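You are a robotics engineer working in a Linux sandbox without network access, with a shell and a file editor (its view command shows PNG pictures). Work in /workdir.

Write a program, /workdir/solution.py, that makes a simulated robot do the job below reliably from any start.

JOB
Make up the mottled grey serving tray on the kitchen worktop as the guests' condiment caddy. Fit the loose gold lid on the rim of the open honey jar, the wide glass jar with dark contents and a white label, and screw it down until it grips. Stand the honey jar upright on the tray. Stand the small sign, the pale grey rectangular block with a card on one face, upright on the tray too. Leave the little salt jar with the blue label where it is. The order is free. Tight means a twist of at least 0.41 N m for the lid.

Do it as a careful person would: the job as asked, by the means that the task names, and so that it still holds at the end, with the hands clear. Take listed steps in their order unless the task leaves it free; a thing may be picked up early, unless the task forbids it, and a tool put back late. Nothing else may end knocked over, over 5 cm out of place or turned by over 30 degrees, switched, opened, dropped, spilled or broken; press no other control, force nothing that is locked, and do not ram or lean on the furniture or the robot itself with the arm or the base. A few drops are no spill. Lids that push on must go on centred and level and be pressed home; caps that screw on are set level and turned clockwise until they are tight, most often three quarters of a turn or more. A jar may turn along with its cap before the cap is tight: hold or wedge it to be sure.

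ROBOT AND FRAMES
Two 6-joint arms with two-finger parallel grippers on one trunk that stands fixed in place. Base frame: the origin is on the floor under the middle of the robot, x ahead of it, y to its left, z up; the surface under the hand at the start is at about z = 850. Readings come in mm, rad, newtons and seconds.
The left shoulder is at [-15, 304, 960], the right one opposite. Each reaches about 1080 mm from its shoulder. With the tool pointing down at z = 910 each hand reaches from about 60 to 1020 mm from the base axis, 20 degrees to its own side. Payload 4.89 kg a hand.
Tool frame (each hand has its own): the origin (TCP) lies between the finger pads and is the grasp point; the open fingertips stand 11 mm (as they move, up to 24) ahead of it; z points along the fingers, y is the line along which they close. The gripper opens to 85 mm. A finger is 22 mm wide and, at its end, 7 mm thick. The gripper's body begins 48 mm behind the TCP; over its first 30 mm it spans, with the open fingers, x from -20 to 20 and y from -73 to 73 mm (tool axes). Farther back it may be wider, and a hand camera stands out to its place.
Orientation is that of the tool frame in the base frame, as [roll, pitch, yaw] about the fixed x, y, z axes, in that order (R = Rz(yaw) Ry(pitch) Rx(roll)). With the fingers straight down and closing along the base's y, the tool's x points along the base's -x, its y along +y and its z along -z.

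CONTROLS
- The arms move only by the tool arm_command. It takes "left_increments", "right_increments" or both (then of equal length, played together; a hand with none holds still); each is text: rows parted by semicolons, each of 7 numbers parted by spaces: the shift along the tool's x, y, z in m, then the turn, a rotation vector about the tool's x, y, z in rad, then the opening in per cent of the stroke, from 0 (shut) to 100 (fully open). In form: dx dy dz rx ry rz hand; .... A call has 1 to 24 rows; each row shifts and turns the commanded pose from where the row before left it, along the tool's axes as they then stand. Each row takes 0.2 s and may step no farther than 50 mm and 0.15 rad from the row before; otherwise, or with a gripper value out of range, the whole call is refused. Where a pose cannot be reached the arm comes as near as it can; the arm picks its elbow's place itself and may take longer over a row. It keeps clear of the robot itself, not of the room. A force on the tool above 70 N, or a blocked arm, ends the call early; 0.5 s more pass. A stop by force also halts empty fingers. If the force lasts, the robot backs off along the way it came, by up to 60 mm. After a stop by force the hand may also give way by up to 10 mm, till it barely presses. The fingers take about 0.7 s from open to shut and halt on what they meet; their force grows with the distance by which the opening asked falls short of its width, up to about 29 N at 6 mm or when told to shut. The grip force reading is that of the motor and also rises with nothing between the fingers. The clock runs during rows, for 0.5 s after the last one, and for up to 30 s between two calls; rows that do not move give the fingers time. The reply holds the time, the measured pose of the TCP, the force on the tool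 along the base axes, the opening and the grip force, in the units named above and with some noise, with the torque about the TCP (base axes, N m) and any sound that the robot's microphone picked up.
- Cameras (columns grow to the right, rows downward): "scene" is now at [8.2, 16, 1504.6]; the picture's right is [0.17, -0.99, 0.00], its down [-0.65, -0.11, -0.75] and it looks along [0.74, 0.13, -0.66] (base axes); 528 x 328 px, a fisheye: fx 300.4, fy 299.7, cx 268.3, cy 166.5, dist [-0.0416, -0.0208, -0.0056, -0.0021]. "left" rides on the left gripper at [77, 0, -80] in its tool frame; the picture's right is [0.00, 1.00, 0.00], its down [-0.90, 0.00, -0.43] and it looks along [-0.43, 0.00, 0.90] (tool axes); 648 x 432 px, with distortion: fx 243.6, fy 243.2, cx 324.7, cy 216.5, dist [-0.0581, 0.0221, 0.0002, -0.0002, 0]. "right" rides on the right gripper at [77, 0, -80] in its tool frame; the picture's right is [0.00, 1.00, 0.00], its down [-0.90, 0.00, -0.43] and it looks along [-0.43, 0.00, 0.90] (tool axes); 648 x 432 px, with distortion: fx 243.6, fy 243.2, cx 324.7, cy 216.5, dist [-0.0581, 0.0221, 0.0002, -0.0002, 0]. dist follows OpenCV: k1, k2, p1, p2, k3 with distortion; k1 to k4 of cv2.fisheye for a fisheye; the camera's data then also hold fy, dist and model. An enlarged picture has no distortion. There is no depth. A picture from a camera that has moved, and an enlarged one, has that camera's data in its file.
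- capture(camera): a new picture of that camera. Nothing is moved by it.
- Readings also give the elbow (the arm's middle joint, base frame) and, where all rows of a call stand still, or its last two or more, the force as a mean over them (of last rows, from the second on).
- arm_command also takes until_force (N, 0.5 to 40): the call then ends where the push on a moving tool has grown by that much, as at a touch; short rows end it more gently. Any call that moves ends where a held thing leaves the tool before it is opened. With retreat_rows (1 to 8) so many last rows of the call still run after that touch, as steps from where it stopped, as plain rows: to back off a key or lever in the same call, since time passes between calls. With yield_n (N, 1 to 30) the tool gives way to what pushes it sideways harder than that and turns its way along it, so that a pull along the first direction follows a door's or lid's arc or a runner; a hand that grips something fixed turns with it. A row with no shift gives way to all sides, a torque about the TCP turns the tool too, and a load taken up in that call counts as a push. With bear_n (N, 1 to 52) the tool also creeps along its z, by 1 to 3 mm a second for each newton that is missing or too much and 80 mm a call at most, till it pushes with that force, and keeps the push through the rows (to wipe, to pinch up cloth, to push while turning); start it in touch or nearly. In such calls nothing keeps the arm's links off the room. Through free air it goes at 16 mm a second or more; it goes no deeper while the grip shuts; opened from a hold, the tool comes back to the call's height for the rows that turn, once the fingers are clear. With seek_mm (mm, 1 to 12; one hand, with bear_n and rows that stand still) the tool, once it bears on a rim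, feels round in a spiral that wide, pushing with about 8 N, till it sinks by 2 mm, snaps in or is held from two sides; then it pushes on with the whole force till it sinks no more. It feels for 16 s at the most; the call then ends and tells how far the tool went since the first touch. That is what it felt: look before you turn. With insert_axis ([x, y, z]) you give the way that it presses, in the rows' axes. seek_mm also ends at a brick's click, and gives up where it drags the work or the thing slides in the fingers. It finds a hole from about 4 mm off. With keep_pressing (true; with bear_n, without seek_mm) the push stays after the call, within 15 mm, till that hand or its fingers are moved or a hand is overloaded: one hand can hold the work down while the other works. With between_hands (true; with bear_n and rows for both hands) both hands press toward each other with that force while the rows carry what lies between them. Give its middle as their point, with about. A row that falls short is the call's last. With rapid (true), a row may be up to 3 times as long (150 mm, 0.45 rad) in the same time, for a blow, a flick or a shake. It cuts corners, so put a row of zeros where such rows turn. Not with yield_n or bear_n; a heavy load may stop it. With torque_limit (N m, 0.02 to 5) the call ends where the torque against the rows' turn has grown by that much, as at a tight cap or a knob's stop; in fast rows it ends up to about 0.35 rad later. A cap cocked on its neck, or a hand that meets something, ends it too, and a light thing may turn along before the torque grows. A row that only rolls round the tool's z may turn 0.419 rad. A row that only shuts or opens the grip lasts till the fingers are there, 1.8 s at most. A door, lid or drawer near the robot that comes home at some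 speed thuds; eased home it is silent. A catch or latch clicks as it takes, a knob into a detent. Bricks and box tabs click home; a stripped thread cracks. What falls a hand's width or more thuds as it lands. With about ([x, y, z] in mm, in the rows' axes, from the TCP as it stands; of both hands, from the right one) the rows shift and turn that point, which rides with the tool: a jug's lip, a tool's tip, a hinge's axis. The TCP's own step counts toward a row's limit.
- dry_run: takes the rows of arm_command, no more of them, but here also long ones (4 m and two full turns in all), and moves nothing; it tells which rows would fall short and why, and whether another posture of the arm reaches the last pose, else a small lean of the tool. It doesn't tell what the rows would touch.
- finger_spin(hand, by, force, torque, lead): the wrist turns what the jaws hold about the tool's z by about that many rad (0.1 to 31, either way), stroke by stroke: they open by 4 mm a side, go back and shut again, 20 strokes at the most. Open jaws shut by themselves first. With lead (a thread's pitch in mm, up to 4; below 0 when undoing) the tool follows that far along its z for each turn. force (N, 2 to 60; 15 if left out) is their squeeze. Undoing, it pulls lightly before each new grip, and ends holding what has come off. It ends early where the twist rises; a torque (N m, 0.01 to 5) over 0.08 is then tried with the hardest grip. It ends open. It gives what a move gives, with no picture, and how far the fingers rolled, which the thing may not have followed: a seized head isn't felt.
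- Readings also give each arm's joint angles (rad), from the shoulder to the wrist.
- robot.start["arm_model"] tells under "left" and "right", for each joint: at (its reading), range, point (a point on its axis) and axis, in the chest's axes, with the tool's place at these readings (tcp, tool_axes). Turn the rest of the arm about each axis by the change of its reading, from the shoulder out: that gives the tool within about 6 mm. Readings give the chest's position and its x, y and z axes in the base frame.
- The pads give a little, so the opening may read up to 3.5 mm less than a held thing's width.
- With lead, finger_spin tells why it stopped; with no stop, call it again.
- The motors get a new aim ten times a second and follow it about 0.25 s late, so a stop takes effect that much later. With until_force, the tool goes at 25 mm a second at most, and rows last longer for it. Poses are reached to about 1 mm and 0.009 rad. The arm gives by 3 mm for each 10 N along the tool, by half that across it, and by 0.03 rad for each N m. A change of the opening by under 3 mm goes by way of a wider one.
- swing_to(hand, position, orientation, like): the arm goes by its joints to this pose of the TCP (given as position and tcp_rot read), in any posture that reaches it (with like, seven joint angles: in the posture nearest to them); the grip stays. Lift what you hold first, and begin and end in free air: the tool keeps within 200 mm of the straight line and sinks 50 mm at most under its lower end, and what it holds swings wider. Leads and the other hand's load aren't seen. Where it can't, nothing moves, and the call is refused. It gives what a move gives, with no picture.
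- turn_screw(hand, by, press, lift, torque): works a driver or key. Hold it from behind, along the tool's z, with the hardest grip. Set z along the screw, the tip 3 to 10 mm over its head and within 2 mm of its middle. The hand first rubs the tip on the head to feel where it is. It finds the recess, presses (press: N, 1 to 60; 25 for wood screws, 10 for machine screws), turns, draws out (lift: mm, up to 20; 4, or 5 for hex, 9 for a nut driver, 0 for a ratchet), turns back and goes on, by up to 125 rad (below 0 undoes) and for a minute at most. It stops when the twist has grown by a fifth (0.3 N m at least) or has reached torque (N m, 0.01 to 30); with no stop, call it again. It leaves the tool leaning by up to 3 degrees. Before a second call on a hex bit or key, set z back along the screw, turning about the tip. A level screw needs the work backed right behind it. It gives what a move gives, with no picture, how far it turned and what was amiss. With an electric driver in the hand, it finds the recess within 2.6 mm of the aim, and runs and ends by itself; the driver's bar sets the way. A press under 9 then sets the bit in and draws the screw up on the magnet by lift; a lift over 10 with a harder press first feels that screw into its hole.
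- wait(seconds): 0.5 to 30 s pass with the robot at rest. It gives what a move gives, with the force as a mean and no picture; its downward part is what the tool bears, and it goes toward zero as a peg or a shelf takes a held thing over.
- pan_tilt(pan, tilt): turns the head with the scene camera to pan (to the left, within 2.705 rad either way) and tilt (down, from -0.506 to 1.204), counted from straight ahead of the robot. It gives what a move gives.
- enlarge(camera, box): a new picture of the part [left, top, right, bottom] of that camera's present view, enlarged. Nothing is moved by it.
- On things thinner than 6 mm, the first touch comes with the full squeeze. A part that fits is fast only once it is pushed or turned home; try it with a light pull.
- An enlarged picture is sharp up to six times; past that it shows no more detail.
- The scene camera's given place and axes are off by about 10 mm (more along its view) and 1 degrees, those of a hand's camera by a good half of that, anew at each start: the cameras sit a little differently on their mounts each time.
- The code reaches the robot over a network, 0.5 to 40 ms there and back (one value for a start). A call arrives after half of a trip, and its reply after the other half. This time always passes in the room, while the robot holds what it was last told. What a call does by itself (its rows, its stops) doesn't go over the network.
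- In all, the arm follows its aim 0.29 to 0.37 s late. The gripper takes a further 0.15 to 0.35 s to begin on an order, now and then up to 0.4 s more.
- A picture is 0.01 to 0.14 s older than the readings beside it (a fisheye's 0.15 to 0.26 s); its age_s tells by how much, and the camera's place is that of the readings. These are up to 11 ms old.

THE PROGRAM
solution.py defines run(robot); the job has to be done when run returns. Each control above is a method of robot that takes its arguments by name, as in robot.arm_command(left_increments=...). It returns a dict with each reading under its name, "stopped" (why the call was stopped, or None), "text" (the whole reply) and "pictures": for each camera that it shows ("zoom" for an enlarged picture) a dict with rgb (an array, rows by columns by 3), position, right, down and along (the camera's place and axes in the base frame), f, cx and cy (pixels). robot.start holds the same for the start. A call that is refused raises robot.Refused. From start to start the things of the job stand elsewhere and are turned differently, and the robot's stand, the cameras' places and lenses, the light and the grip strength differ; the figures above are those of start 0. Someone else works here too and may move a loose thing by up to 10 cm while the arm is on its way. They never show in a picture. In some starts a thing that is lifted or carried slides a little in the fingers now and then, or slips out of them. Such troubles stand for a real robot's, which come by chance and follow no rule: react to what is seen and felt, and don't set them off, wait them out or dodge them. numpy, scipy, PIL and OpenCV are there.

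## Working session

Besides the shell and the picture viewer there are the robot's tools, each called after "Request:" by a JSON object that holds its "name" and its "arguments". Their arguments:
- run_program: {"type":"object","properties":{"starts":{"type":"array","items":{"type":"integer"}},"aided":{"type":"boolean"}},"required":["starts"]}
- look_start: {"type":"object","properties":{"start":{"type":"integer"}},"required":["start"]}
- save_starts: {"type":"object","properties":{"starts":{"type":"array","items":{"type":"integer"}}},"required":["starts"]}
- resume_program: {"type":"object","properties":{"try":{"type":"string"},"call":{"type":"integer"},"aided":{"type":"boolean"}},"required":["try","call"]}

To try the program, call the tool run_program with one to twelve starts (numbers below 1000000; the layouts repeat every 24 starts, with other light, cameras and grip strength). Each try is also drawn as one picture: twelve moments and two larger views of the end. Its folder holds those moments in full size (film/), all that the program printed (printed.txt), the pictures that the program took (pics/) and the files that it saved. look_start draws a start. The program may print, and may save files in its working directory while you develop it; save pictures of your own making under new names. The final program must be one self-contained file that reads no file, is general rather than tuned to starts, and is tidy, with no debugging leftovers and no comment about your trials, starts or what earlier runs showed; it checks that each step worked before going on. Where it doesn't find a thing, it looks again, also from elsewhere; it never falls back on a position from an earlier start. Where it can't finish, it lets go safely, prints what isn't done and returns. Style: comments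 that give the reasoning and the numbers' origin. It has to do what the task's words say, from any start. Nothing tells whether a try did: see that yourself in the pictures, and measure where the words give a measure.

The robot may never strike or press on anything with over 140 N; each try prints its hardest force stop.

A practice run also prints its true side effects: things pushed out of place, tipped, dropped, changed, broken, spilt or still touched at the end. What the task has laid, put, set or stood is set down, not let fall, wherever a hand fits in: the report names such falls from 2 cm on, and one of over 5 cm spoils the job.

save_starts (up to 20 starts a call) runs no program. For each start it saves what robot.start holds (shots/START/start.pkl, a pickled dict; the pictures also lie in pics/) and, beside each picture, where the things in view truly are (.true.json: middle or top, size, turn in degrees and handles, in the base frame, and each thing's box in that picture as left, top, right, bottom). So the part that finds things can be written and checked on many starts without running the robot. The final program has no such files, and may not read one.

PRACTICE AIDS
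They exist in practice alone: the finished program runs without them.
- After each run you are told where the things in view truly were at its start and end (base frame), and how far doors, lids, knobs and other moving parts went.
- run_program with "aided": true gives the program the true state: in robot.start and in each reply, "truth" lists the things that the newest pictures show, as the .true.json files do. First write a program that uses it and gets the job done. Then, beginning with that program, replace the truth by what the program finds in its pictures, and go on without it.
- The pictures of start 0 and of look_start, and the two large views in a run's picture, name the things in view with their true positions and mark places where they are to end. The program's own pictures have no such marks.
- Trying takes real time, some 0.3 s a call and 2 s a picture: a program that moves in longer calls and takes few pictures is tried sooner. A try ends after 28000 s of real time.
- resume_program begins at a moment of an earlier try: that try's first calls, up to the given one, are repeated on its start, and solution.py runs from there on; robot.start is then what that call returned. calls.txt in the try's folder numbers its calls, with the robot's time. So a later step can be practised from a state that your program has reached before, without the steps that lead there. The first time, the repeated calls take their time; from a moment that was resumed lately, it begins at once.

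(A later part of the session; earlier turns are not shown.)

Request:
{"name": "run_program", "arguments": {"starts": [0], "aided": true}}

```text
start 0: the program ran to its end; ended at 11 s after 13 calls; force stops 0; side effects: none; picture: runs/003_start0/film.png
truly, at the start (base frame, mm): breakfast honey jar middle [716.0, -174.0, 898.0], turned -50.0 degrees; serving tray middle [1052.0, -221.0, 858.0], turned -42.0 degrees; wifi sign middle [903.0, -2.0, 907.0], turned -78.0 degrees; lid middle [615.0, -290.0, 857.0], turned -45.0 degrees; salt jar middle [748.0, -341.0, 892.0], turned -45.0 degrees
truly, at the end (base frame, mm): breakfast honey jar middle [716.0, -174.0, 898.0], turned -50.0 degrees; serving tray middle [1052.0, -221.0, 858.0], turned -42.0 degrees; wifi sign middle [903.0, -2.0, 907.0], turned -78.0 degrees; lid middle [615.0, -290.0, 857.0], turned -45.0 degrees; salt jar middle [748.0, -341.0, 892.0], turned -45.0 degrees; front right burner knob middle [368.0, 460.0, 760.0], turned to 0.0 degrees (shut 0.0, open 160.0)
truly, parts that move: front right burner knob turns from 0 (shut) to 160 (open) degrees: 0 at the start, 0 to 0 on the way, 0 at the end
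_position', 'left_tcp_rot', 'left_force', 'left_moment', 'left_finger_gap', 'left_grip_force', 'left_joint angles', 'left_elbow', 'right_position', 'right_tcp_rot', 'right_force', 'right_moment', 'right_finger_gap', 'right_grip_force', 'right_joint angles', 'right_elbow', "right joints allow a turn about the tool's z of", 'chest position', 'chest axes', 'head pan, tilt', 'truth', 'pictures']
time_s: 11.4
left_position: [401.3, 400.0, 1198.1]
left_tcp_rot: [3.142, 0.0, 3.141]
left_force: [-0.2, 0.9, -0.2]
left_moment: [0.0, 0.0, 0.01]
left_finger_gap: 85.2
left_grip_force: 0.1
left_joint angles: [-0.344, -0.403, 0.0, 1.745, 1.34, 1.571, -0.344]
left_elbow: [-93.8, 353.5, 1351.7]
right_position: [616.2, -291.3, 1051.4]
right_tcp_rot: [-3.138, 0.0, -3.14]
right_force: [0.5, -0.3, 0.0]
right_moment: [-0.02, 0.01, -0.05]
right_finger_gap: 85.4
right_grip_force: 0.1
right_joint angles: [-0.009, 0.171, 0.0, 1.618, 1.791, 1.574, -0.01]
right_elbow: [133.5, -416.8, 1379.0]
right joints allow a turn about the tool's z of: [2.967, -2.967]
chest position: [-0.1, 0.1, 960.0]
chest axes: [[1.0, 0.0, 0.0], [0.0, 1.0, 0.0], [0.0, 0.0, 1.0]]
head pan, tilt: [-0.202, 0.62]
{'stopped': None, 'text': 'right hand would fall short: row 1 (row 1: joint 3 at its end (1 is at the shoulder); short by 206.0 mm and 0.0 rad; no clear posture reaches the last pose from here)', 'right hand would fall short': 'row 1 (row 1: joint 3 at its end (1 is at the shoulder); short by 206.0 mm and 0.0 rad; no clear posture reaches the last pose from here)', 'truth': [{'name': 'breakfast honey jar', 'centre': [716.0, -174.0, 898.0], 'size': [70.0, 70.0, 96.0], 'yaw': -50.0, 'tilt': 0, 'foot_top_z': [850.0, 946.0]}, {'name': 'serving tray', 'centre': [1052.0, -221.0, 858.0], 'size': [260.0, 420.0, 16.0], 'yaw': -42.0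, 'tilt': 0, 'foot_top_z': [850.0, 866.0]}, {'name': 'wifi sign', 'centre': [903.0, -2.0, 907.0], 'size': [120.0, 40.0, 115.0], 'yaw': -78.0, 'tilt': 0, 'foot_top_z': [850.0, 965.0]}, {'name': 'lid', 'centre': [615.0, -290.0, 857.0], 'size': [60.0, 59.0, 14.0], 'yaw': -45.0, 'tilt': 0, 'foot_top_z': [850.0, 864.0]}, {'name': 'salt jar', 'centre': [748.0, -341.0, 892.0], 'size': [44.0, 44.0, 85.0], 'yaw': -45.0, 'tilt': 0, 'foot_top_z': [850.0, 935.0]}, {'name': 'front right burner knob', 'centre': [368.0, 460.0, 760.0], 'handles': [[362.0, 454.0, 760.0]], 'moves': 'turns', 'axis': [0.71, 0.71, 0.0], 'pivot': [375.0, 467.0, 760.0], 'now': 0.0, 'shut_open': [0.0, 160.0]}], 'pictures': {}}
```

```bash
cd /workdir; ls -R runs/003_start0; cat runs/003_start0/calls.txt | cut -c1-200; head -c 6000 runs/003_start0/printed.txt | tail -c 4800; grep -a "^real" runs/003_start0/printed.txt | cut -c1-60
```

```text
runs/003_start0:
calls.txt
film
film.png
pics
printed.txt
solution.py

runs/003_start0/film:
00_0s.png
01_0s.png
02_4s.png
03_4s.png
04_4s.png
05_4s.png
06_9s.png
07_9s.png
08_9s.png
09_9s.png
10_11s.png
11_11s.png

runs/003_start0/pics:
000_left.json
000_left.png
000_right.json
000_right.png
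000_scene.json
000_scene.png
003_scene.json
003_scene.png
004_zoom.json
004_zoom.png
006_zoom.json
006_zoom.png
008_zoom.json
008_zoom.png
012_zoom.json
012_zoom.png
1 2.4 s arm_command
2 3.6 s pan_tilt
3 3.6 s capture
4 3.7 s enlarge
5 5.9 s arm_command
6 6.0 s enlarge
7 7.3 s arm_command
8 7.3 s enlarge
9 8.8 s arm_command
10 10.1 s arm_command
11 10.1 s enlarge
12 11.4 s arm_command
13 11.4 s dry_run
00.3, 1198.4]
left_tcp_rot: [-3.138, 0.0, 3.142]
left_force: [-0.5, -0.1, -0.2]
left_moment: [-0.01, 0.0, -0.01]
left_finger_gap: 85.2
left_grip_force: 0.0
left_joint angles: [-0.347, -0.403, 0.0, 1.744, 1.34, 1.567, -0.347]
left_elbow: [-93.5, 357.2, 1350.8]
right_position: [479.8, -364.5, 1194.1]
right_tcp_rot: [-3.141, 0.0, -3.14]
right_force: [-0.5, -0.2, 0.3]
right_moment: [0.01, 0.01, -0.01]
right_finger_gap: 85.4
right_grip_force: 0.1
right_joint angles: [-0.192, -0.204, 0.0, 1.621, 1.417, 1.571, -0.192]
right_elbow: [-22.3, -396.8, 1377.0]
left joints allow a turn about the tool's z of: [2.618, -3.316]
chest position: [0.0, 0.2, 960.0]
chest axes: [[1.0, 0.0001, -0.0001], [-0.0001, 1.0, 0.0], [0.0001, 0.0, 1.0]]
head pan, tilt: [0.168, 0.719]
time_s: 3.6
left_position: [402.0, 400.3, 1198.5]
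left_tcp_rot: [3.142, 0.0, 3.141]
left_force: [0.4, -0.4, -0.3]
left_moment: [-0.02, 0.0, 0.0]
left_finger_gap: 85.2
left_grip_force: 0.0
left_joint angles: [-0.344, -0.403, 0.0, 1.744, 1.34, 1.571, -0.344]
left_elbow: [-93.5, 357.2, 1350.8]
right_position: [479.7, -364.6, 1194.1]
right_tcp_rot: [-3.141, 0.0, -3.14]
right_force: [-0.2, -0.5, -0.2]
right_moment: [-0.03, -0.02, -0.02]
right_finger_gap: 85.4
right_grip_force: 0.0
right_joint angles: [-0.192, -0.204, 0.0, 1.621, 1.417, 1.571, -0.192]
right_elbow: [-22.3, -396.8, 1377.0]
chest position: [-0.1, 0.1, 960.0]
chest axes: [[1.0, 0.0, 0.0], [0.0, 1.0, 0.0], [0.0, 0.0, 1.0]]
head pan, tilt: [-0.202, 0.62] []
3.4501771926879883 taken ['stopped', 'text', 'taken', 'truth', 'pictures']
1.3058209419250488 1.99 times; it has an f, cx and cy of its own {'position': array([  12.1,  -20.1, 1514.4]), 'right': array([-0.2005, -0.9797,  0.    ]), 'down': array([-0.5684,  0.1163, -0.8145]), 'along': array([ 0.7979, -0.1633, -0.5802]), 'f': 596.7, 'cx': 234.4, 'cy': 290.6, 'age_s': 0.167, 'rgb': (528, 528, 3)}
real 2.7603533267974854 [] ['stopped', 'text', 'time_s', 'left_position', 'left_tcp_rot', 'left_force', 'left_moment', 'left_finger_gap', 'left_grip_force', 'left_joint angles', 'left_elbow', 'right_position', 'right_tcp_rot', 'right_force', 'right_moment', 'right_finger_gap', 'right_grip_force', 'right_joint angles', 'right_elbow', "right joints allow a turn about the tool's z of", 'chest position', 'chest axes', 'head pan, tilt', 'truth', 'pictures']
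time_s: 5.9
left_position: [401.9, 400.5, 1198.5]
left_tcp_rot: [3.142, 0.0, -3.14]
left_force: [0.5, 0.1, 1.5]
left_moment: [-0.01, -0.02, -0.01]
left_finger_gap: 85.2
left_grip_force: 0.0
left_joint angles: [-0.344, -0.403, 0.0, 1.744, 1.34, 1.571, -0.344]
left_elbow: [-93.5, 357.2, 1350.8]
right_position: [677.0, -174.5, 1098.2]
right_tcp_rot: [-3.14, -0.002, -3.14]
right_force: [0.0, -0.8, 0.1]
right_moment: [-0.01, 0.01, 0.03]
right_finger_gap: 85.4
right_grip_force: 0.0
right_joint angles: [0.176, 0.384, 0.0, 1.222, 1.604, 1.573, 0.175]
right_elbow: [215.2, -384.4, 1351.2]
right joints allow a turn about the tool's z of: [2.793, -3.142]
chest position: [-0.1, 0.1, 960.0]
chest axes: [[1.0, 0.0001, 0.0], [-0.0001, 1.0, 0.0], [0.0, 0.0, 1.0]]
head pan, tilt: [-0.202, 0.62]
1.97 times; it has an f, cx and cy of its own {'position': array([ 600.8, -174.8, 1178.9]), 'right': array([-9.0e-04,  1.0e+00, -2.4e-03]), 'down': array([0.9036, 0.0019, 0.4283]), 'along': array([ 0.4283, -0.0018, -0.9036]), 'f': 479.1, 'cx': 325.3, 'cy': 317.4, 'age_s': 0.036, 'rgb': (436, 648, 3)}
real 2.015692710876465 [] ['stopped', 'text', 'time_s', 'left_position', 'left_tcp_rot', 'left_force', 'left_moment', 'left_finger_gap', 'left_grip_force', 'left_joint angles', 'left_elbow', 'right_position', 'right_tcp_rot', 'right_force', 'right_moment', 'right_finger_gap', 'right_grip_force', 'right_joint angles', 'right_elbow', "right joints allow a turn about the tool's z of", 'chest position', 'chest axes', 'head pan, tilt', 'truth', 'pictures']
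time_s: 7.3
left_position: [401.5, 400.5, 1198.3]
left_tcp_rot: [3.142, 0.0, -3.14]
left_force: [0.4, 0.1, 0.0]
left_moment: [0.03, -0.01, -0.02]
left_finger_gap: 85.2
left_grip_force: 0.1
left_joint angles: [-0.346, -0.403, 0.0, 1.745, 1.34, 1.571, -0.344]
left_elbow: [-93.8, 353.5, 1351.7]
right_position: [736.1, -174.5, 1020.6]
right_tcp_rot: [-3.141, -0.002, -3.14]
right_force: [0.3, -0.7, 0.0]
right_moment: [0.02, 0.02, 0.0]
right_finger_gap: 85.4
right_grip_force: 0.1
right_joint angles: [0.161, 0.543, 0.0, 1.183, 1.726, 1.571, 0.159]
right_elbow: [274.8, -378.2, 1323.2]
right joints allow a turn about the tool's z of: [2.793, -3.142]
chest position: [0.0, 0.1, 960.0]
chest axes: [[1.0, 0.0, -0.0001], [0.0, 1.0, 0.0], [0.0001, 0.0, 1.0]]
head pan, tilt: [-0.202, 0.62]
real 2.175180196762085 [] ['stopped', 'text', 'time_s', 'left_position', 'left_tcp_rot', 'left_force', 'left_moment', 'left_finger_gareal 2.94754695892334 [] ['stopped', 'text', 'time_s', 'left
real 2.7603533267974854 [] ['stopped', 'text', 'time_s', 'le
real 2.015692710876465 [] ['stopped', 'text', 'time_s', 'lef
real 2.175180196762085 [] ['stopped', 'text', 'time_s', 'lef
real 2.708221673965454 [] ['stopped', 'text', 'time_s', 'lef
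real 1.9044554233551025 [] ['stopped', 'text', 'time_s', 'le
```

View /workdir/runs/003_start0/pics/004_zoom.png

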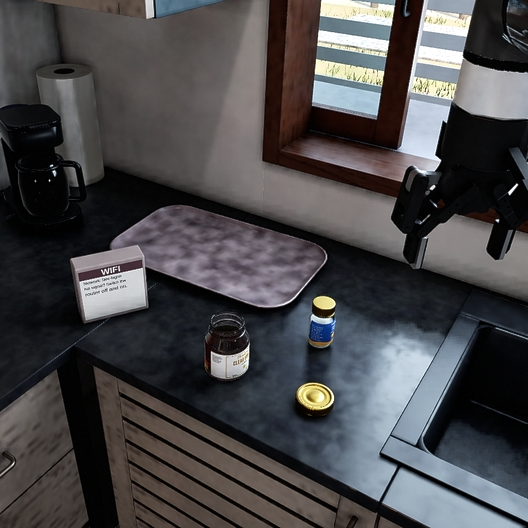

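View /workdir/runs/003_start0/pics/006_zoom.png

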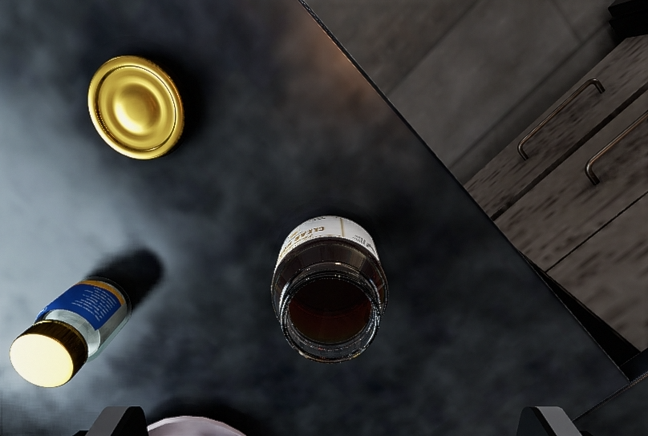

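View /workdir/runs/003_start0/pics/008_zoom.png

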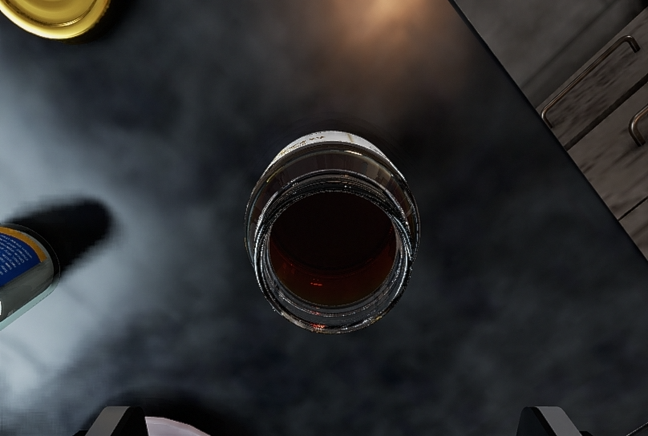

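View /workdir/runs/003_start0/pics/012_zoom.png

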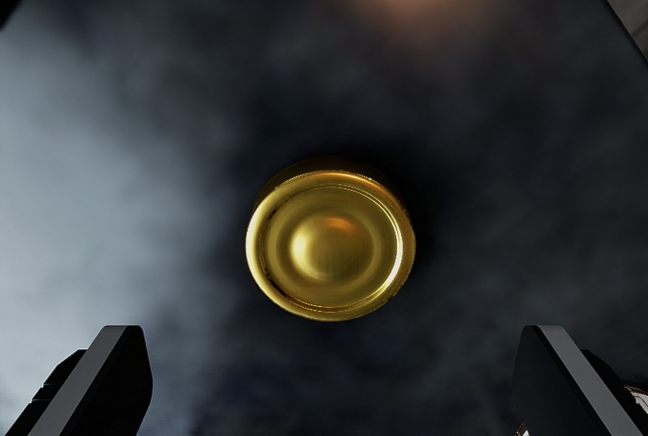

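View /workdir/runs/003_start0/film.png

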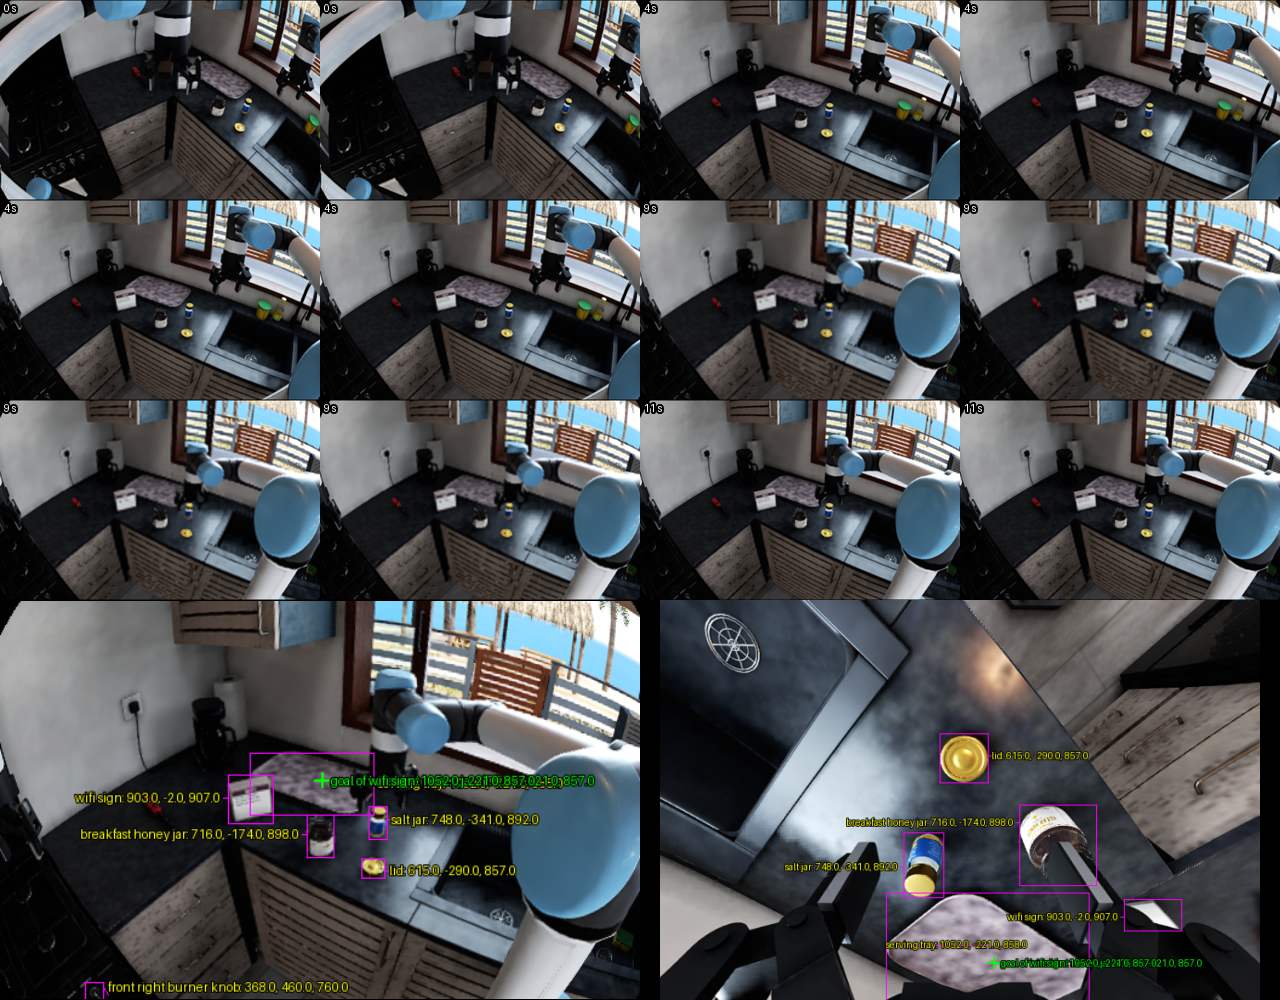

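```bash
cd /workdir; cat > explib.py <<'E'
import numpy as np, pickle, time, cv2
from scipy.spatial.transform import Rotation as Rot
np.set_printoptions(precision=2,suppress=True,linewidth=200)
D=np.diag([-1.,1,-1])
def Rz(a): return Rot.from_euler('z',a).as_matrix()
def Ry(a): return Rot.from_euler('y',a).as_matrix()
def Rx(a): return Rot.from_euler('x',a).as_matrix()
def pose(r,h): return np.array(r[h+'_position'],float), Rot.from_euler('xyz',r[h+'_tcp_rot']).as_matrix()
def rows(p0,R0,p1,R1,g,step=45,turn=0.14):
    w=Rot.from_matrix(R0.T@R1).as_rotvec()
    n=int(max(1,np.ceil(np.linalg.norm(p1-p0)/step),np.ceil(np.linalg.norm(w)/turn)))
    out=[];R=R0
    for i in range(n):
        d=R.T@(p1-p0)/n/1000
        out.append(' '.join('%.6f'%v for v in [*d,*(w/n),g])); R=R@Rot.from_rotvec(w/n).as_matrix()
    return out
class X:
    def __init__(s,robot):
        s.robot=robot; s.r=robot.start; s.g={'left':100,'right':100}
        if 'left_position' not in s.r: s.r=robot.wait(seconds=0.5)
    def tr(s,r=None):
        return {t['name']:t for t in (r or s.r).get('truth',[])}
    def show(s,h,tag=''):
        r=s.r
        std={'stopped','text','time_s','truth','pictures','chest position','chest axes','head pan, tilt'}
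        extra={k:v for k,v in r.items() if k not in std and not k.startswith(('left_','right_')) and 'joints allow' not in k}
        print(tag,'t',r['time_s'],h,r[h+'_position'],r[h+'_tcp_rot'],'F',r[h+'_force'],'M',r[h+'_moment'],'gap',r[h+'_finger_gap'],r[h+'_grip_force'],r['stopped'] or '',extra or '')
    def cmd(s,h,rs,**kw):
        for i in range(0,len(rs),24):
            s.r=s.robot.arm_command(**{h+'_increments':'; '.join(rs[i:i+24])},**kw)
            if s.r['stopped']: break
        return s.r
    def go(s,h,p,R,step=45,**kw):
        p0,R0=pose(s.r,h)
        s.cmd(h,rows(p0,R0,np.array(p,float),R,s.g[h],step),**kw); s.show(h,'go')
    def grip(s,h,g):
        s.g[h]=g; s.cmd(h,[f'0 0 0 0 0 0 {g}']); s.show(h,'grip')
    def things(s,*names):
        tr=s.tr()
        for n in names:
            for k,t in tr.items():
                if n in k: print('      ',{a:b for a,b in t.items() if a not in('box',)})
E
cat > exp.py <<'E'
def run(robot):
    x=X(robot); tr=x.tr(); h='right'
    x.go('left',[400,400,1200],D)
    robot.pan_tilt(pan=-0.2,tilt=0.62)
    l=np.array(tr['lid']['centre']); j=np.array(tr['breakfast honey jar']['centre'])
    x.go(h,[l[0],l[1],950],D); x.go(h,[l[0],l[1],950],D)
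    x.grip(h,90)
    x.go(h,[l[0],l[1],872],D,step=20)
    x.grip(h,0); x.things('lid')
    x.go(h,[l[0],l[1],1000],D,step=30); x.things('lid')
    robot.capture(camera=h)
    robot.enlarge(camera=h,box=[216,150,432,366])
    x.go(h,[j[0],j[1],1000],D,step=30)
    x.go(h,[j[0],j[1],975],D,step=30);x.go(h,[j[0],j[1],975],D); x.things('lid','honey')
    robot.enlarge(camera=h,box=[216,150,432,366])
    robot.enlarge(camera='scene',box=[200,80,320,200])
    x.go(h,[j[0],j[1],945],D,step=5,until_force=4); x.things('lid','honey')
    x.cmd(h,['0 0 0 0 0 0 0']*5,bear_n=10); x.show(h,'bear'); x.things('lid','honey')
    print(x.r['text'])
    for i in range(8):
        x.cmd(h,['0 0 0 0 0 0.1 0']*3,bear_n=10,torque_limit=0.6); x.show(h,'turn'); x.things('lid','honey')
E
cat explib.py exp.py > solution.py
```

```text
(no output)
```

Request:
{"name": "run_program", "arguments": {"starts": [0], "aided": true}}

```text
start 0: the program ran to its end; ended at 31 s after 25 calls; force stops 0; side effects: breakfast honey/cap is still touched; picture: runs/004_start0/film.png
truly, at the start (base frame, mm): breakfast honey jar middle [716.0, -174.0, 898.0], turned -50.0 degrees; serving tray middle [1052.0, -221.0, 858.0], turned -42.0 degrees; wifi sign middle [903.0, -2.0, 907.0], turned -78.0 degrees; lid middle [615.0, -290.0, 857.0], turned -45.0 degrees; salt jar middle [748.0, -341.0, 892.0], turned -45.0 degrees
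truly, at the end (base frame, mm): breakfast honey jar middle [717.0, -176.0, 898.0], turned -64.0 degrees; serving tray middle [1052.0, -221.0, 858.0], turned -42.0 degrees; wifi sign middle [903.0, -2.0, 907.0], turned -78.0 degrees; lid middle [717.0, -176.0, 944.0], turned 176.0 degrees; salt jar middle [748.0, -341.0, 892.0], turned -45.0 degrees; front right burner knob middle [368.0, 460.0, 760.0], turned to 0.0 degrees (shut 0.0, open 160.0)
truly, parts that move: front right burner knob turns from 0 (shut) to 160 (open) degrees: 0 at the start, 0 to 0 on the way, 0 at the end; pan cupboard door turns from 0 (shut) to 88 (open) degrees: 0 at the start, 0 to 0 on the way, 0 at the end
n t 24.5 right [717.8, -173.0, 959.5] [3.135, 0.0, 2.252] F [2.3, 1.5, 9.4] M [-0.12, -0.08, 0.06] gap 58.6 28.7  
       {'name': 'lid', 'centre': [719.0, -174.0, 945.0], 'size': [60.0, 59.0, 14.0], 'yaw': -97.0, 'tilt': 0, 'foot_top_z': [938.0, 952.0]}
       {'name': 'breakfast honey jar', 'centre': [719.0, -174.0, 898.0], 'size': [70.0, 70.0, 96.0], 'yaw': -57.0, 'tilt': 0, 'foot_top_z': [850.0, 946.0]}
turn t 25.8 right [717.8, -173.2, 959.6] [3.133, -0.002, 1.95] F [3.8, 1.6, 10.1] M [-0.06, -0.1, 0.07] gap 58.6 28.8  
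       {'name': 'lid', 'centre': [718.0, -174.0, 945.0], 'size': [60.0, 59.0, 14.0], 'yaw': -115.0, 'tilt': 0, 'foot_top_z': [938.0, 952.0]}
       {'name': 'breakfast honey jar', 'centre': [719.0, -174.0, 898.0], 'size': [70.0, 70.0, 96.0], 'yaw': -58.0, 'tilt': 0, 'foot_top_z': [850.0, 946.0]}
turn t 27.1 right [717.5, -174.2, 959.3] [3.136, 0.0, 1.644] F [2.9, -0.9, 9.5] M [-0.07, -0.07, 0.05] gap 58.6 28.4  
       {'name': 'lid', 'centre': [718.0, -176.0, 945.0], 'size': [60.0, 59.0, 14.0], 'yaw': -132.0, 'tilt': 0, 'foot_top_z': [938.0, 952.0]}
       {'name': 'breakfast honey jar', 'centre': [718.0, -176.0, 898.0], 'size': [70.0, 70.0, 96.0], 'yaw': -61.0, 'tilt': 0, 'foot_top_z': [850.0, 946.0]}
turn t 28.4 right [717.6, -174.3, 959.1] [3.137, -0.002, 1.347] F [2.9, -1.6, 9.8] M [-0.08, -0.07, 0.06] gap 58.6 28.7  
       {'name': 'lid', 'centre': [717.0, -176.0, 944.0], 'size': [60.0, 59.0, 14.0], 'yaw': -149.0, 'tilt': 0, 'foot_top_z': [937.0, 951.0]}
       {'name': 'breakfast honey jar', 'centre': [718.0, -176.0, 898.0], 'size': [70.0, 70.0, 96.0], 'yaw': -62.0, 'tilt': 0, 'foot_top_z': [850.0, 946.0]}
turn t 29.7 right [717.7, -174.5, 958.9] [3.137, -0.001, 1.047] F [1.3, -0.1, 9.6] M [-0.08, -0.11, 0.04] gap 58.6 29.1  
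       {'name': 'lid', 'centre': [717.0, -176.0, 944.0], 'size': [60.0, 59.0, 14.0], 'yaw': -166.0, 'tilt': 0, 'foot_top_z': [937.0, 951.0]}
       {'name': 'breakfast honey jar', 'centre': [717.0, -176.0, 898.0], 'size': [70.0, 70.0, 96.0], 'yaw': -62.0, 'tilt': 0, 'foot_top_z': [850.0, 946.0]}
turn t 31.0 right [717.5, -174.8, 958.8] [3.135, -0.004, 0.747] F [2.7, -1.3, 10.6] M [-0.08, -0.1, 0.05] gap 58.6 28.8  
       {'name': 'lid', 'centre': [717.0, -176.0, 944.0], 'size': [60.0, 59.0, 14.0], 'yaw': 176.0, 'tilt': 0, 'foot_top_z': [937.0, 951.0]}
       {'name': 'breakfast honey jar', 'centre': [717.0, -176.0, 898.0], 'size': [70.0, 70.0, 96.0], 'yaw': -64.0, 'tilt': 0, 'foot_top_z': [850.0, 946.0]}
```

```bash
cd /workdir; cat runs/004_start0/printed.txt | cut -c1-260 | head -70; ls runs/004_start0/pics
```

```text
go t 2.5 left [401.3, 400.2, 1198.3] [-3.138, 0.0, 3.142] F [-0.5, -0.1, -0.2] M [-0.01, 0.0, -0.01] gap 85.2 0.0  
go t 5.8 right [615.4, -291.2, 948.0] [-3.14, -0.002, -3.14] F [-0.1, 0.1, 0.6] M [-0.02, 0.02, 0.01] gap 85.4 0.1  
go t 6.7 right [614.4, -289.9, 950.9] [-3.141, 0.0, -3.141] F [0.4, -1.2, 0.2] M [0.02, 0.01, 0.0] gap 85.4 0.0  
grip t 8.4 right [614.4, -289.9, 950.9] [-3.141, 0.0, -3.14] F [0.1, 1.3, -0.3] M [-0.02, 0.03, 0.0] gap 77.4 0.1  
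go t 9.9 right [613.8, -288.6, 871.9] [-3.141, 0.0, -3.14] F [-0.1, -0.5, 0.2] M [0.0, 0.03, 0.0] gap 77.4 0.1  
grip t 12.1 right [613.7, -288.6, 872.0] [3.142, 0.0, 3.138] F [0.9, 0.5, 0.1] M [-0.02, 0.0, -0.01] gap 59.3 29.1  
       {'name': 'lid', 'centre': [615.0, -289.0, 857.0], 'size': [60.0, 59.0, 14.0], 'yaw': -46.0, 'tilt': 0, 'foot_top_z': [850.0, 864.0]}
go t 13.8 right [616.2, -290.1, 1000.9] [3.142, 0.0, 3.138] F [0.3, -0.3, 0.6] M [-0.01, 0.0, -0.02] gap 59.3 29.1  
       {'name': 'lid', 'centre': [618.0, -290.0, 986.0], 'size': [60.0, 59.0, 14.0], 'yaw': -46.0, 'tilt': 0, 'foot_top_z': [979.0, 993.0]}
go t 15.8 right [714.5, -173.4, 1000.4] [3.137, -0.002, -3.136] F [-0.5, -0.1, -0.1] M [0.03, 0.0, 0.02] gap 59.3 28.2  
go t 16.7 right [716.7, -174.9, 976.0] [-3.136, 0.007, 3.138] F [-0.5, 0.1, 0.0] M [-0.02, 0.0, 0.0] gap 59.3 28.9  
go t 17.6 right [716.0, -173.5, 974.8] [3.137, -0.002, 3.138] F [0.3, 0.7, 0.0] M [0.01, 0.01, 0.0] gap 59.3 28.7  
       {'name': 'lid', 'centre': [717.0, -173.0, 960.0], 'size': [60.0, 59.0, 14.0], 'yaw': -46.0, 'tilt': 1, 'foot_top_z': [953.0, 967.0]}
       {'name': 'breakfast honey jar', 'centre': [716.0, -174.0, 898.0], 'size': [70.0, 70.0, 96.0], 'yaw': -50.0, 'tilt': 0, 'foot_top_z': [850.0, 946.0]}
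go t 18.9 right [715.7, -173.5, 967.6] [3.138, 0.0, 3.14] F [0.6, 0.2, -0.5] M [0.0, -0.01, 0.04] gap 59.3 28.4 stopped in row 4 (right hand): the force on the tool changed by as much as was asked; the commanded pose now lies on the row's line, as far along as
       {'name': 'lid', 'centre': [718.0, -174.0, 953.0], 'size': [60.0, 59.0, 14.0], 'yaw': -46.0, 'tilt': 8, 'foot_top_z': [940.0, 965.0]}
       {'name': 'breakfast honey jar', 'centre': [716.0, -174.0, 898.0], 'size': [70.0, 70.0, 96.0], 'yaw': -50.0, 'tilt': 0, 'foot_top_z': [850.0, 946.0]}
bear t 20.6 right [716.1, -173.8, 960.2] [3.138, 0.006, 3.14] F [-2.4, 0.4, 7.9] M [-0.06, -0.08, -0.01] gap 58.6 28.2  
       {'name': 'lid', 'centre': [718.0, -174.0, 946.0], 'size': [60.0, 59.0, 14.0], 'yaw': -46.0, 'tilt': 0, 'foot_top_z': [938.0, 953.0]}
       {'name': 'breakfast honey jar', 'centre': [717.0, -174.0, 898.0], 'size': [70.0, 70.0, 96.0], 'yaw': -50.0, 'tilt': 0, 'foot_top_z': [850.0, 946.0]}
time_s: 20.6
left_position: [401.2, 400.2, 1198.5]
left_tcp_rot: [3.142, 0.0, 3.141]
left_force: [0.4, -1.0, -0.3]
left_mean force: [0.13, -0.15, 0.08]
left_moment: [-0.01, 0.0, -0.01]
left_finger_gap: 85.2
left_grip_force: 0.1
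left_joint angles: [-0.344, -0.403, 0.0, 1.744, 1.34, 1.571, -0.344]
left_elbow: [-95.5, 355.4, 1350.5]
right_position: [716.1, -173.8, 960.2]
right_tcp_rot: [3.138, 0.006, 3.14]
right_force: [-2.4, 0.4, 7.9]
right_mean force: [-1.56, -0.37, 5.51]
right_moment: [-0.06, -0.08, -0.01]
right_finger_gap: 58.6
right_grip_force: 28.2
right_joint angles: [0.166, 0.531, 0.0, 1.365, 1.901, 1.569, 0.168]
right_elbow: [273.0, -378.0, 1324.3]
right joints allow a turn about the tool's z of: [2.793, -3.142]
chest position: [-0.3, 0.1, 960.0]
chest axes: [[1.0, 0.0, 0.0002], [0.0, 1.0, 0.0], [-0.0002, 0.0, 1.0]]
head pan, tilt: [-0.201, 0.62]
turn t 21.9 right [716.7, -172.4, 959.9] [3.135, 0.002, 2.85] F [-1.3, 2.5, 10.1] M [-0.02, -0.09, 0.06] gap 58.6 28.4  
       {'name': 'lid', 'centre': [718.0, -173.0, 945.0], 'size': [60.0, 59.0, 14.0], 'yaw': -63.0, 'tilt': 0, 'foot_top_z': [938.0, 953.0]}
       {'name': 'breakfast honey jar', 'centre': [718.0, -173.0, 898.0], 'size': [70.0, 70.0, 96.0], 'yaw': -53.0, 'tilt': 0, 'foot_top_z': [850.0, 946.0]}
turn t 23.2 right [717.5, -172.5, 959.5] [3.136, 0.003, 2.544] F [2.2, 2.0, 8.0] M [0.05, -0.16, 0.06] gap 58.6 29.1  
       {'name': 'lid', 'centre': [719.0, -173.0, 945.0], 'size': [60.0, 59.0, 14.0], 'yaw': -80.0, 'tilt': 0, 'foot_top_z': [938.0, 952.0]}
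       {'name': 'breakfast honey jar', 'centre': [719.0, -173.0, 898.0], 'size': [70.0, 70.0, 96.0], 'yaw': -56.0, 'tilt': 0, 'foot_top_z': [850.0, 946.0]}
turn t 24.5 right [717.8, -173.0, 959.5] [3.135, 0.0, 2.252] F [2.3, 1.5, 9.4] M [-0.12, -0.08, 0.06] gap 58.6 28.7  
       {'name': 'lid', 'centre': [719.0, -174.0, 945.0], 'size': [60.0, 59.0, 14.0], 'yaw': -97.0, 'tilt': 0, 'foot_top_z': [938.0, 952.0]}
       {'name': 'breakfast honey jar', 'centre': [719.0, -174.0, 898.0], 'size': [70.0, 70.0, 96.0], 'yaw': -57.0, 'tilt': 0, 'foot_top_z': [850.0, 946.0]}
turn t 25.8 right [717.8, -173.2, 959.6] [3.133, -0.002, 1.95] F [3.8, 1.6, 10.1] M [-0.06, -0.1, 0.07] gap 58.6 28.8  
       {'name': 'lid', 'centre': [718.0, -174.0, 945.0], 'size': [60.0, 59.0, 14.0], 'yaw': -115.0, 'tilt': 0, 'foot_top_z': [938.0, 952.0]}
       {'name': 'breakfast honey jar', 'centre': [719.0, -174.0, 898.0], 'size': [70.0, 70.0, 96.0], 'yaw': -58.0, 'tilt': 0, 'foot_top_z': [850.0, 946.0]}
turn t 27.1 right [717.5, -174.2, 959.3] [3.136, 0.0, 1.644] F [2.9, -0.9, 9.5] M [-0.07, -0.07, 0.05] gap 58.6 28.4  
       {'name': 'lid', 'centre': [718.0, -176.0, 945.0], 'size': [60.0, 59.0, 14.0], 'yaw': -132.0, 'tilt': 0, 'foot_top_z': [938.0, 952.0]}
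       {'name': 'breakfast honey jar', 'centre': [718.0, -176.0, 898.0], 'size': [70.0, 70.0, 96.0], 'yaw': -61.0, 'tilt': 0, 'foot_top_z': [850.0, 946.0]}
turn t 28.4 right [717.6, -174.3, 959.1] [3.137, -0.002, 1.347] F [2.9, -1.6, 9.8] M [-0.08, -0.07, 0.06] gap 58.6 28.7  
       {'name': 'lid', 'centre': [717.0, -176.0, 944.0], 'size': [60.0, 59.0, 14.0], 'yaw': -149.0, 'tilt': 0, 'foot_top_z': [937.0, 951.0]}
       {'name': 'breakfast honey jar', 'centre': [718.0, -176.0, 898.0], 'size': [70.0, 70.0, 96.0], 'yaw': -62.0, 'tilt': 0, 'foot_top_z': [850.0, 946.0]}
turn t 29.7 right [717.7, -174.5, 958.9] [3.137, -0.001, 1.047] F [1.3, -0.1, 9.6] M [-0.08, -0.11, 0.04] gap 58.6 29.1  
       {'name': 'lid', 'centre': [717.0, -176.0, 944.0], 'size': [60.0, 59.0, 14.0], 'yaw': -166.0, 'tilt': 0, 'foot_top_z': [937.0, 951.0]}
       {'name': 'breakfast honey jar', 'centre': [717.0, -176.0, 898.0], 'size': [70.0, 70.0, 96.0], 'yaw': -62.0, 'tilt': 0, 'foot_top_z': [850.0, 946.0]}
turn t 31.0 right [717.5, -174.8, 958.8] [3.135, -0.004, 0.747] F [2.7, -1.3, 10.6] M [-0.08, -0.1, 0.05] gap 58.6 28.8  
       {'name': 'lid', 'centre': [717.0, -176.0, 944.0], 'size': [60.0, 59.0, 14.0], 'yaw': 176.0, 'tilt': 0, 'foot_top_z': [937.0, 951.0]}
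       {'name': 'breakfast honey jar', 'centre': [717.0, -176.0, 898.0], 'size': [70.0, 70.0, 96.0], 'yaw': -64.0, 'tilt': 0, 'foot_top_z': [850.0, 946.0]}
000_left.json
000_left.png
000_right.json
000_right.png
000_scene.json
000_scene.png
011_right.json
011_right.png
012_zoom.json
012_zoom.png
017_zoom.json
017_zoom.png
018_zoom.json
018_zoom.png
```

```bash
cd /workdir; cat > mont.py <<'E'
import sys, cv2, numpy as np
# usage: mont.py out cols width files...
out,cols,w=sys.argv[1],int(sys.argv[2]),int(sys.argv[3])
ims=[]
for f in sys.argv[4:]:
    im=cv2.imread(f); im=cv2.resize(im,(w,int(im.shape[0]*w/im.shape[1])),interpolation=cv2.INTER_AREA)
    cv2.putText(im,'/'.join(f.split('/')[-3:]).replace('/pics','')[-34:],(3,14),0,0.45,(0,255,255),1); ims.append(im)
rows=[]
for i in range(0,len(ims),cols):
    r=ims[i:i+cols]; h=max(m.shape[0] for m in r)
    r=[np.pad(m,((0,h-m.shape[0]),(0,0),(0,0))) for m in r]+[np.zeros((h,w,3),np.uint8)]*(cols-len(r))
    rows.append(np.hstack(r))
cv2.imwrite(out,np.vstack(rows))
E
python3 mont.py pics/a.png 2 600 $(ls runs/004_start0/pics/*.png | grep -v 000_)
```

```text
(no output)
```

View /workdir/pics/a.png

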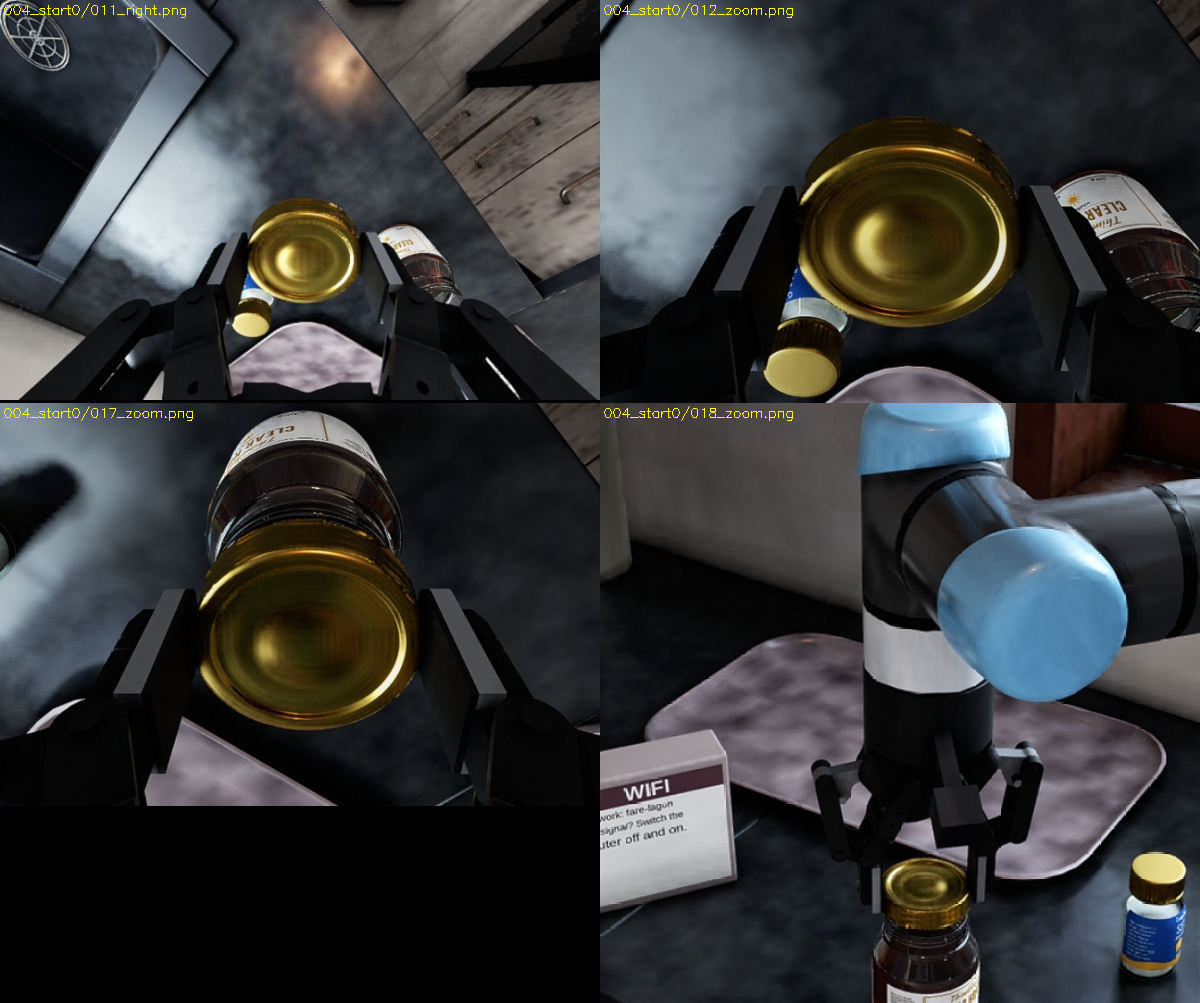

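```bash
cd /workdir; cat > exp.py <<'E'
def run(robot):
    x=X(robot); tr=x.tr(); h='right'; x.g[h]=0
    def yaws():
        tr=x.tr(); l=tr['lid']; j=tr['breakfast honey jar']
        print('      lid',l['centre'],l['yaw'],l['tilt'],'jar',j['centre'],j['yaw'],j['tilt'],'rel',(l['yaw']-j['yaw'])%360)
    for k,b in enumerate([10,10,25,40]):
        x.grip(h,90)
        p,R=pose(x.r,h)
        j=x.tr()['lid']['centre']
        x.go(h,[j[0],j[1],j[2]+11],Rz(1.5)@D)
        x.grip(h,0); yaws()
        for i in range(6 if k<2 else 3):
            x.cmd(h,['0 0 0 0 0 0.1 0']*4,bear_n=b,torque_limit=0.6); x.show(h,'turn'); yaws()
            if x.r['stopped']: break
E
cat explib.py exp.py > solution.py
```

```text
(no output)
```

Request:
{"name": "resume_program", "arguments": {"try": "004_start0", "call": 25, "aided": true}}

```text
start 0: the program ran to its end; ended at 66 s after 30 calls; force stops 0; side effects: breakfast honey/cap is still touched; picture: runs/005_start0/film.png
truly, at the start (base frame, mm): breakfast honey jar middle [716.0, -174.0, 898.0], turned -50.0 degrees; serving tray middle [1052.0, -221.0, 858.0], turned -42.0 degrees; wifi sign middle [903.0, -2.0, 907.0], turned -78.0 degrees; lid middle [615.0, -290.0, 857.0], turned -45.0 degrees; salt jar middle [748.0, -341.0, 892.0], turned -45.0 degrees
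truly, at the end (base frame, mm): breakfast honey jar middle [719.0, -181.0, 898.0], turned -56.0 degrees; serving tray middle [1052.0, -221.0, 858.0], turned -42.0 degrees; wifi sign middle [903.0, -2.0, 907.0], turned -78.0 degrees; lid middle [719.0, -182.0, 944.0], turned 176.0 degrees; salt jar middle [748.0, -341.0, 892.0], turned -45.0 degrees; front right burner knob middle [368.0, 460.0, 760.0], turned to 0.0 degrees (shut 0.0, open 160.0)
truly, parts that move: front right burner knob turns from 0 (shut) to 160 (open) degrees: 0 at the start, 0 to 0 on the way, 0 at the end; pan cupboard door turns from 0 (shut) to 88 (open) degrees: 0 at the start, 0 to 0 on the way, 0 at the end
rt by 0.0 mm and 0.087 rad)'}
      lid [719.0, -180.0, 944.0] 176.0 0 jar [719.0, -180.0, 898.0] -56.0 0 rel 232.0
turn t 58.5 right [717.3, -180.7, 952.8] [-3.129, 0.003, 0.231] F [1.5, 2.1, 2.8] M [0.06, -0.01, 0.0] gap 58.9 28.5  {'right hand out of reach, approached as far as the arm can': 'row 1 (row 1: joint 6 at its end (1 is at the shoulder); short by 0.0 mm and 0.105 rad)'}
      lid [719.0, -180.0, 944.0] 176.0 0 jar [719.0, -180.0, 898.0] -56.0 0 rel 232.0
turn t 59.4 right [717.3, -180.8, 952.8] [-3.129, 0.003, 0.231] F [0.9, 3.0, 3.2] M [0.03, -0.01, 0.05] gap 58.9 28.5  {'right hand out of reach, approached as far as the arm can': 'row 1 (row 1: joint 6 at its end (1 is at the shoulder); short by 0.0 mm and 0.105 rad)'}
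      lid [719.0, -180.0, 944.0] 176.0 0 jar [719.0, -180.0, 898.0] -56.0 0 rel 232.0
grip t 60.7 right [717.2, -181.7, 951.4] [-3.129, 0.003, 0.231] F [0.1, 0.6, -0.6] M [0.03, -0.03, -0.03] gap 77.4 0.0  
go t 61.6 right [717.2, -181.7, 951.4] [-3.129, 0.003, 0.231] F [0.1, 0.0, -0.8] M [0.01, -0.02, 0.01] gap 77.4 0.1  {'right hand out of reach, approached as far as the arm can': 'row 1 (row 1: joint 6 at its end (1 is at the shoulder); short by 1.0 mm and 0.14 rad)'}
grip t 63.6 right [717.2, -181.6, 951.7] [-3.129, 0.003, 0.231] F [-0.7, -0.4, 0.1] M [0.01, -0.02, 0.04] gap 59.1 28.6  
      lid [719.0, -181.0, 944.0] 176.0 0 jar [719.0, -181.0, 898.0] -56.0 0 rel 232.0
turn t 64.5 right [717.1, -182.0, 951.7] [-3.128, 0.002, 0.23] F [0.8, 2.6, 2.2] M [0.08, 0.0, 0.0] gap 59.1 28.3  {'right hand out of reach, approached as far as the arm can': 'row 1 (row 1: joint 6 at its end (1 is at the shoulder); short by 0.0 mm and 0.087 rad)'}
      lid [719.0, -181.0, 944.0] 176.0 0 jar [719.0, -181.0, 898.0] -56.0 0 rel 232.0
turn t 65.4 right [717.1, -182.1, 951.7] [-3.128, 0.002, 0.23] F [-0.3, 2.8, 2.4] M [0.08, -0.02, -0.02] gap 59.1 28.2  {'right hand out of reach, approached as far as the arm can': 'row 1 (row 1: joint 6 at its end (1 is at the shoulder); short by 0.0 mm and 0.105 rad)'}
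      lid [719.0, -182.0, 944.0] 176.0 0 jar [719.0, -181.0, 898.0] -56.0 0 rel 232.0
turn t 66.3 right [717.1, -182.1, 951.7] [-3.128, 0.002, 0.23] F [-0.9, 2.0, 2.7] M [0.01, -0.02, 0.03] gap 59.1 28.8  {'right hand out of reach, approached as far as the arm can': 'row 1 (row 1: joint 6 at its end (1 is at the shoulder); short by 0.0 mm and 0.105 rad)'}
      lid [719.0, -182.0, 944.0] 176.0 0 jar [719.0, -181.0, 898.0] -56.0 0 rel 232.0
```

```bash
cd /workdir; cat > exp.py <<'E'
def run(robot):
    x=X(robot); tr=x.tr(); h='right'; x.g[h]=0
    def yaws():
        tr=x.tr(); l=tr['lid']; j=tr['breakfast honey jar']
        print('      lid',l['centre'],l['yaw'],l['tilt'],'jar',j['centre'],j['yaw'],j['tilt'],'rel',(l['yaw']-j['yaw'])%360)
    for k,b in enumerate([10,10,25,40]):
        x.grip(h,90)
        j=x.tr()['lid']['centre']
        x.go(h,[j[0],j[1],j[2]+11],Rz(0)@D)
        x.go(h,[j[0],j[1],j[2]+11],Rz(1.0)@D)
        x.grip(h,0); yaws()
        for i in range(6 if k<2 else 3):
            x.cmd(h,['0 0 0 0 0 0.1 0']*4,bear_n=b,torque_limit=0.6); x.show(h,'turn'); yaws()
            if x.r['stopped']: break
E
cat explib.py exp.py > solution.py
```

```text
(no output)
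```

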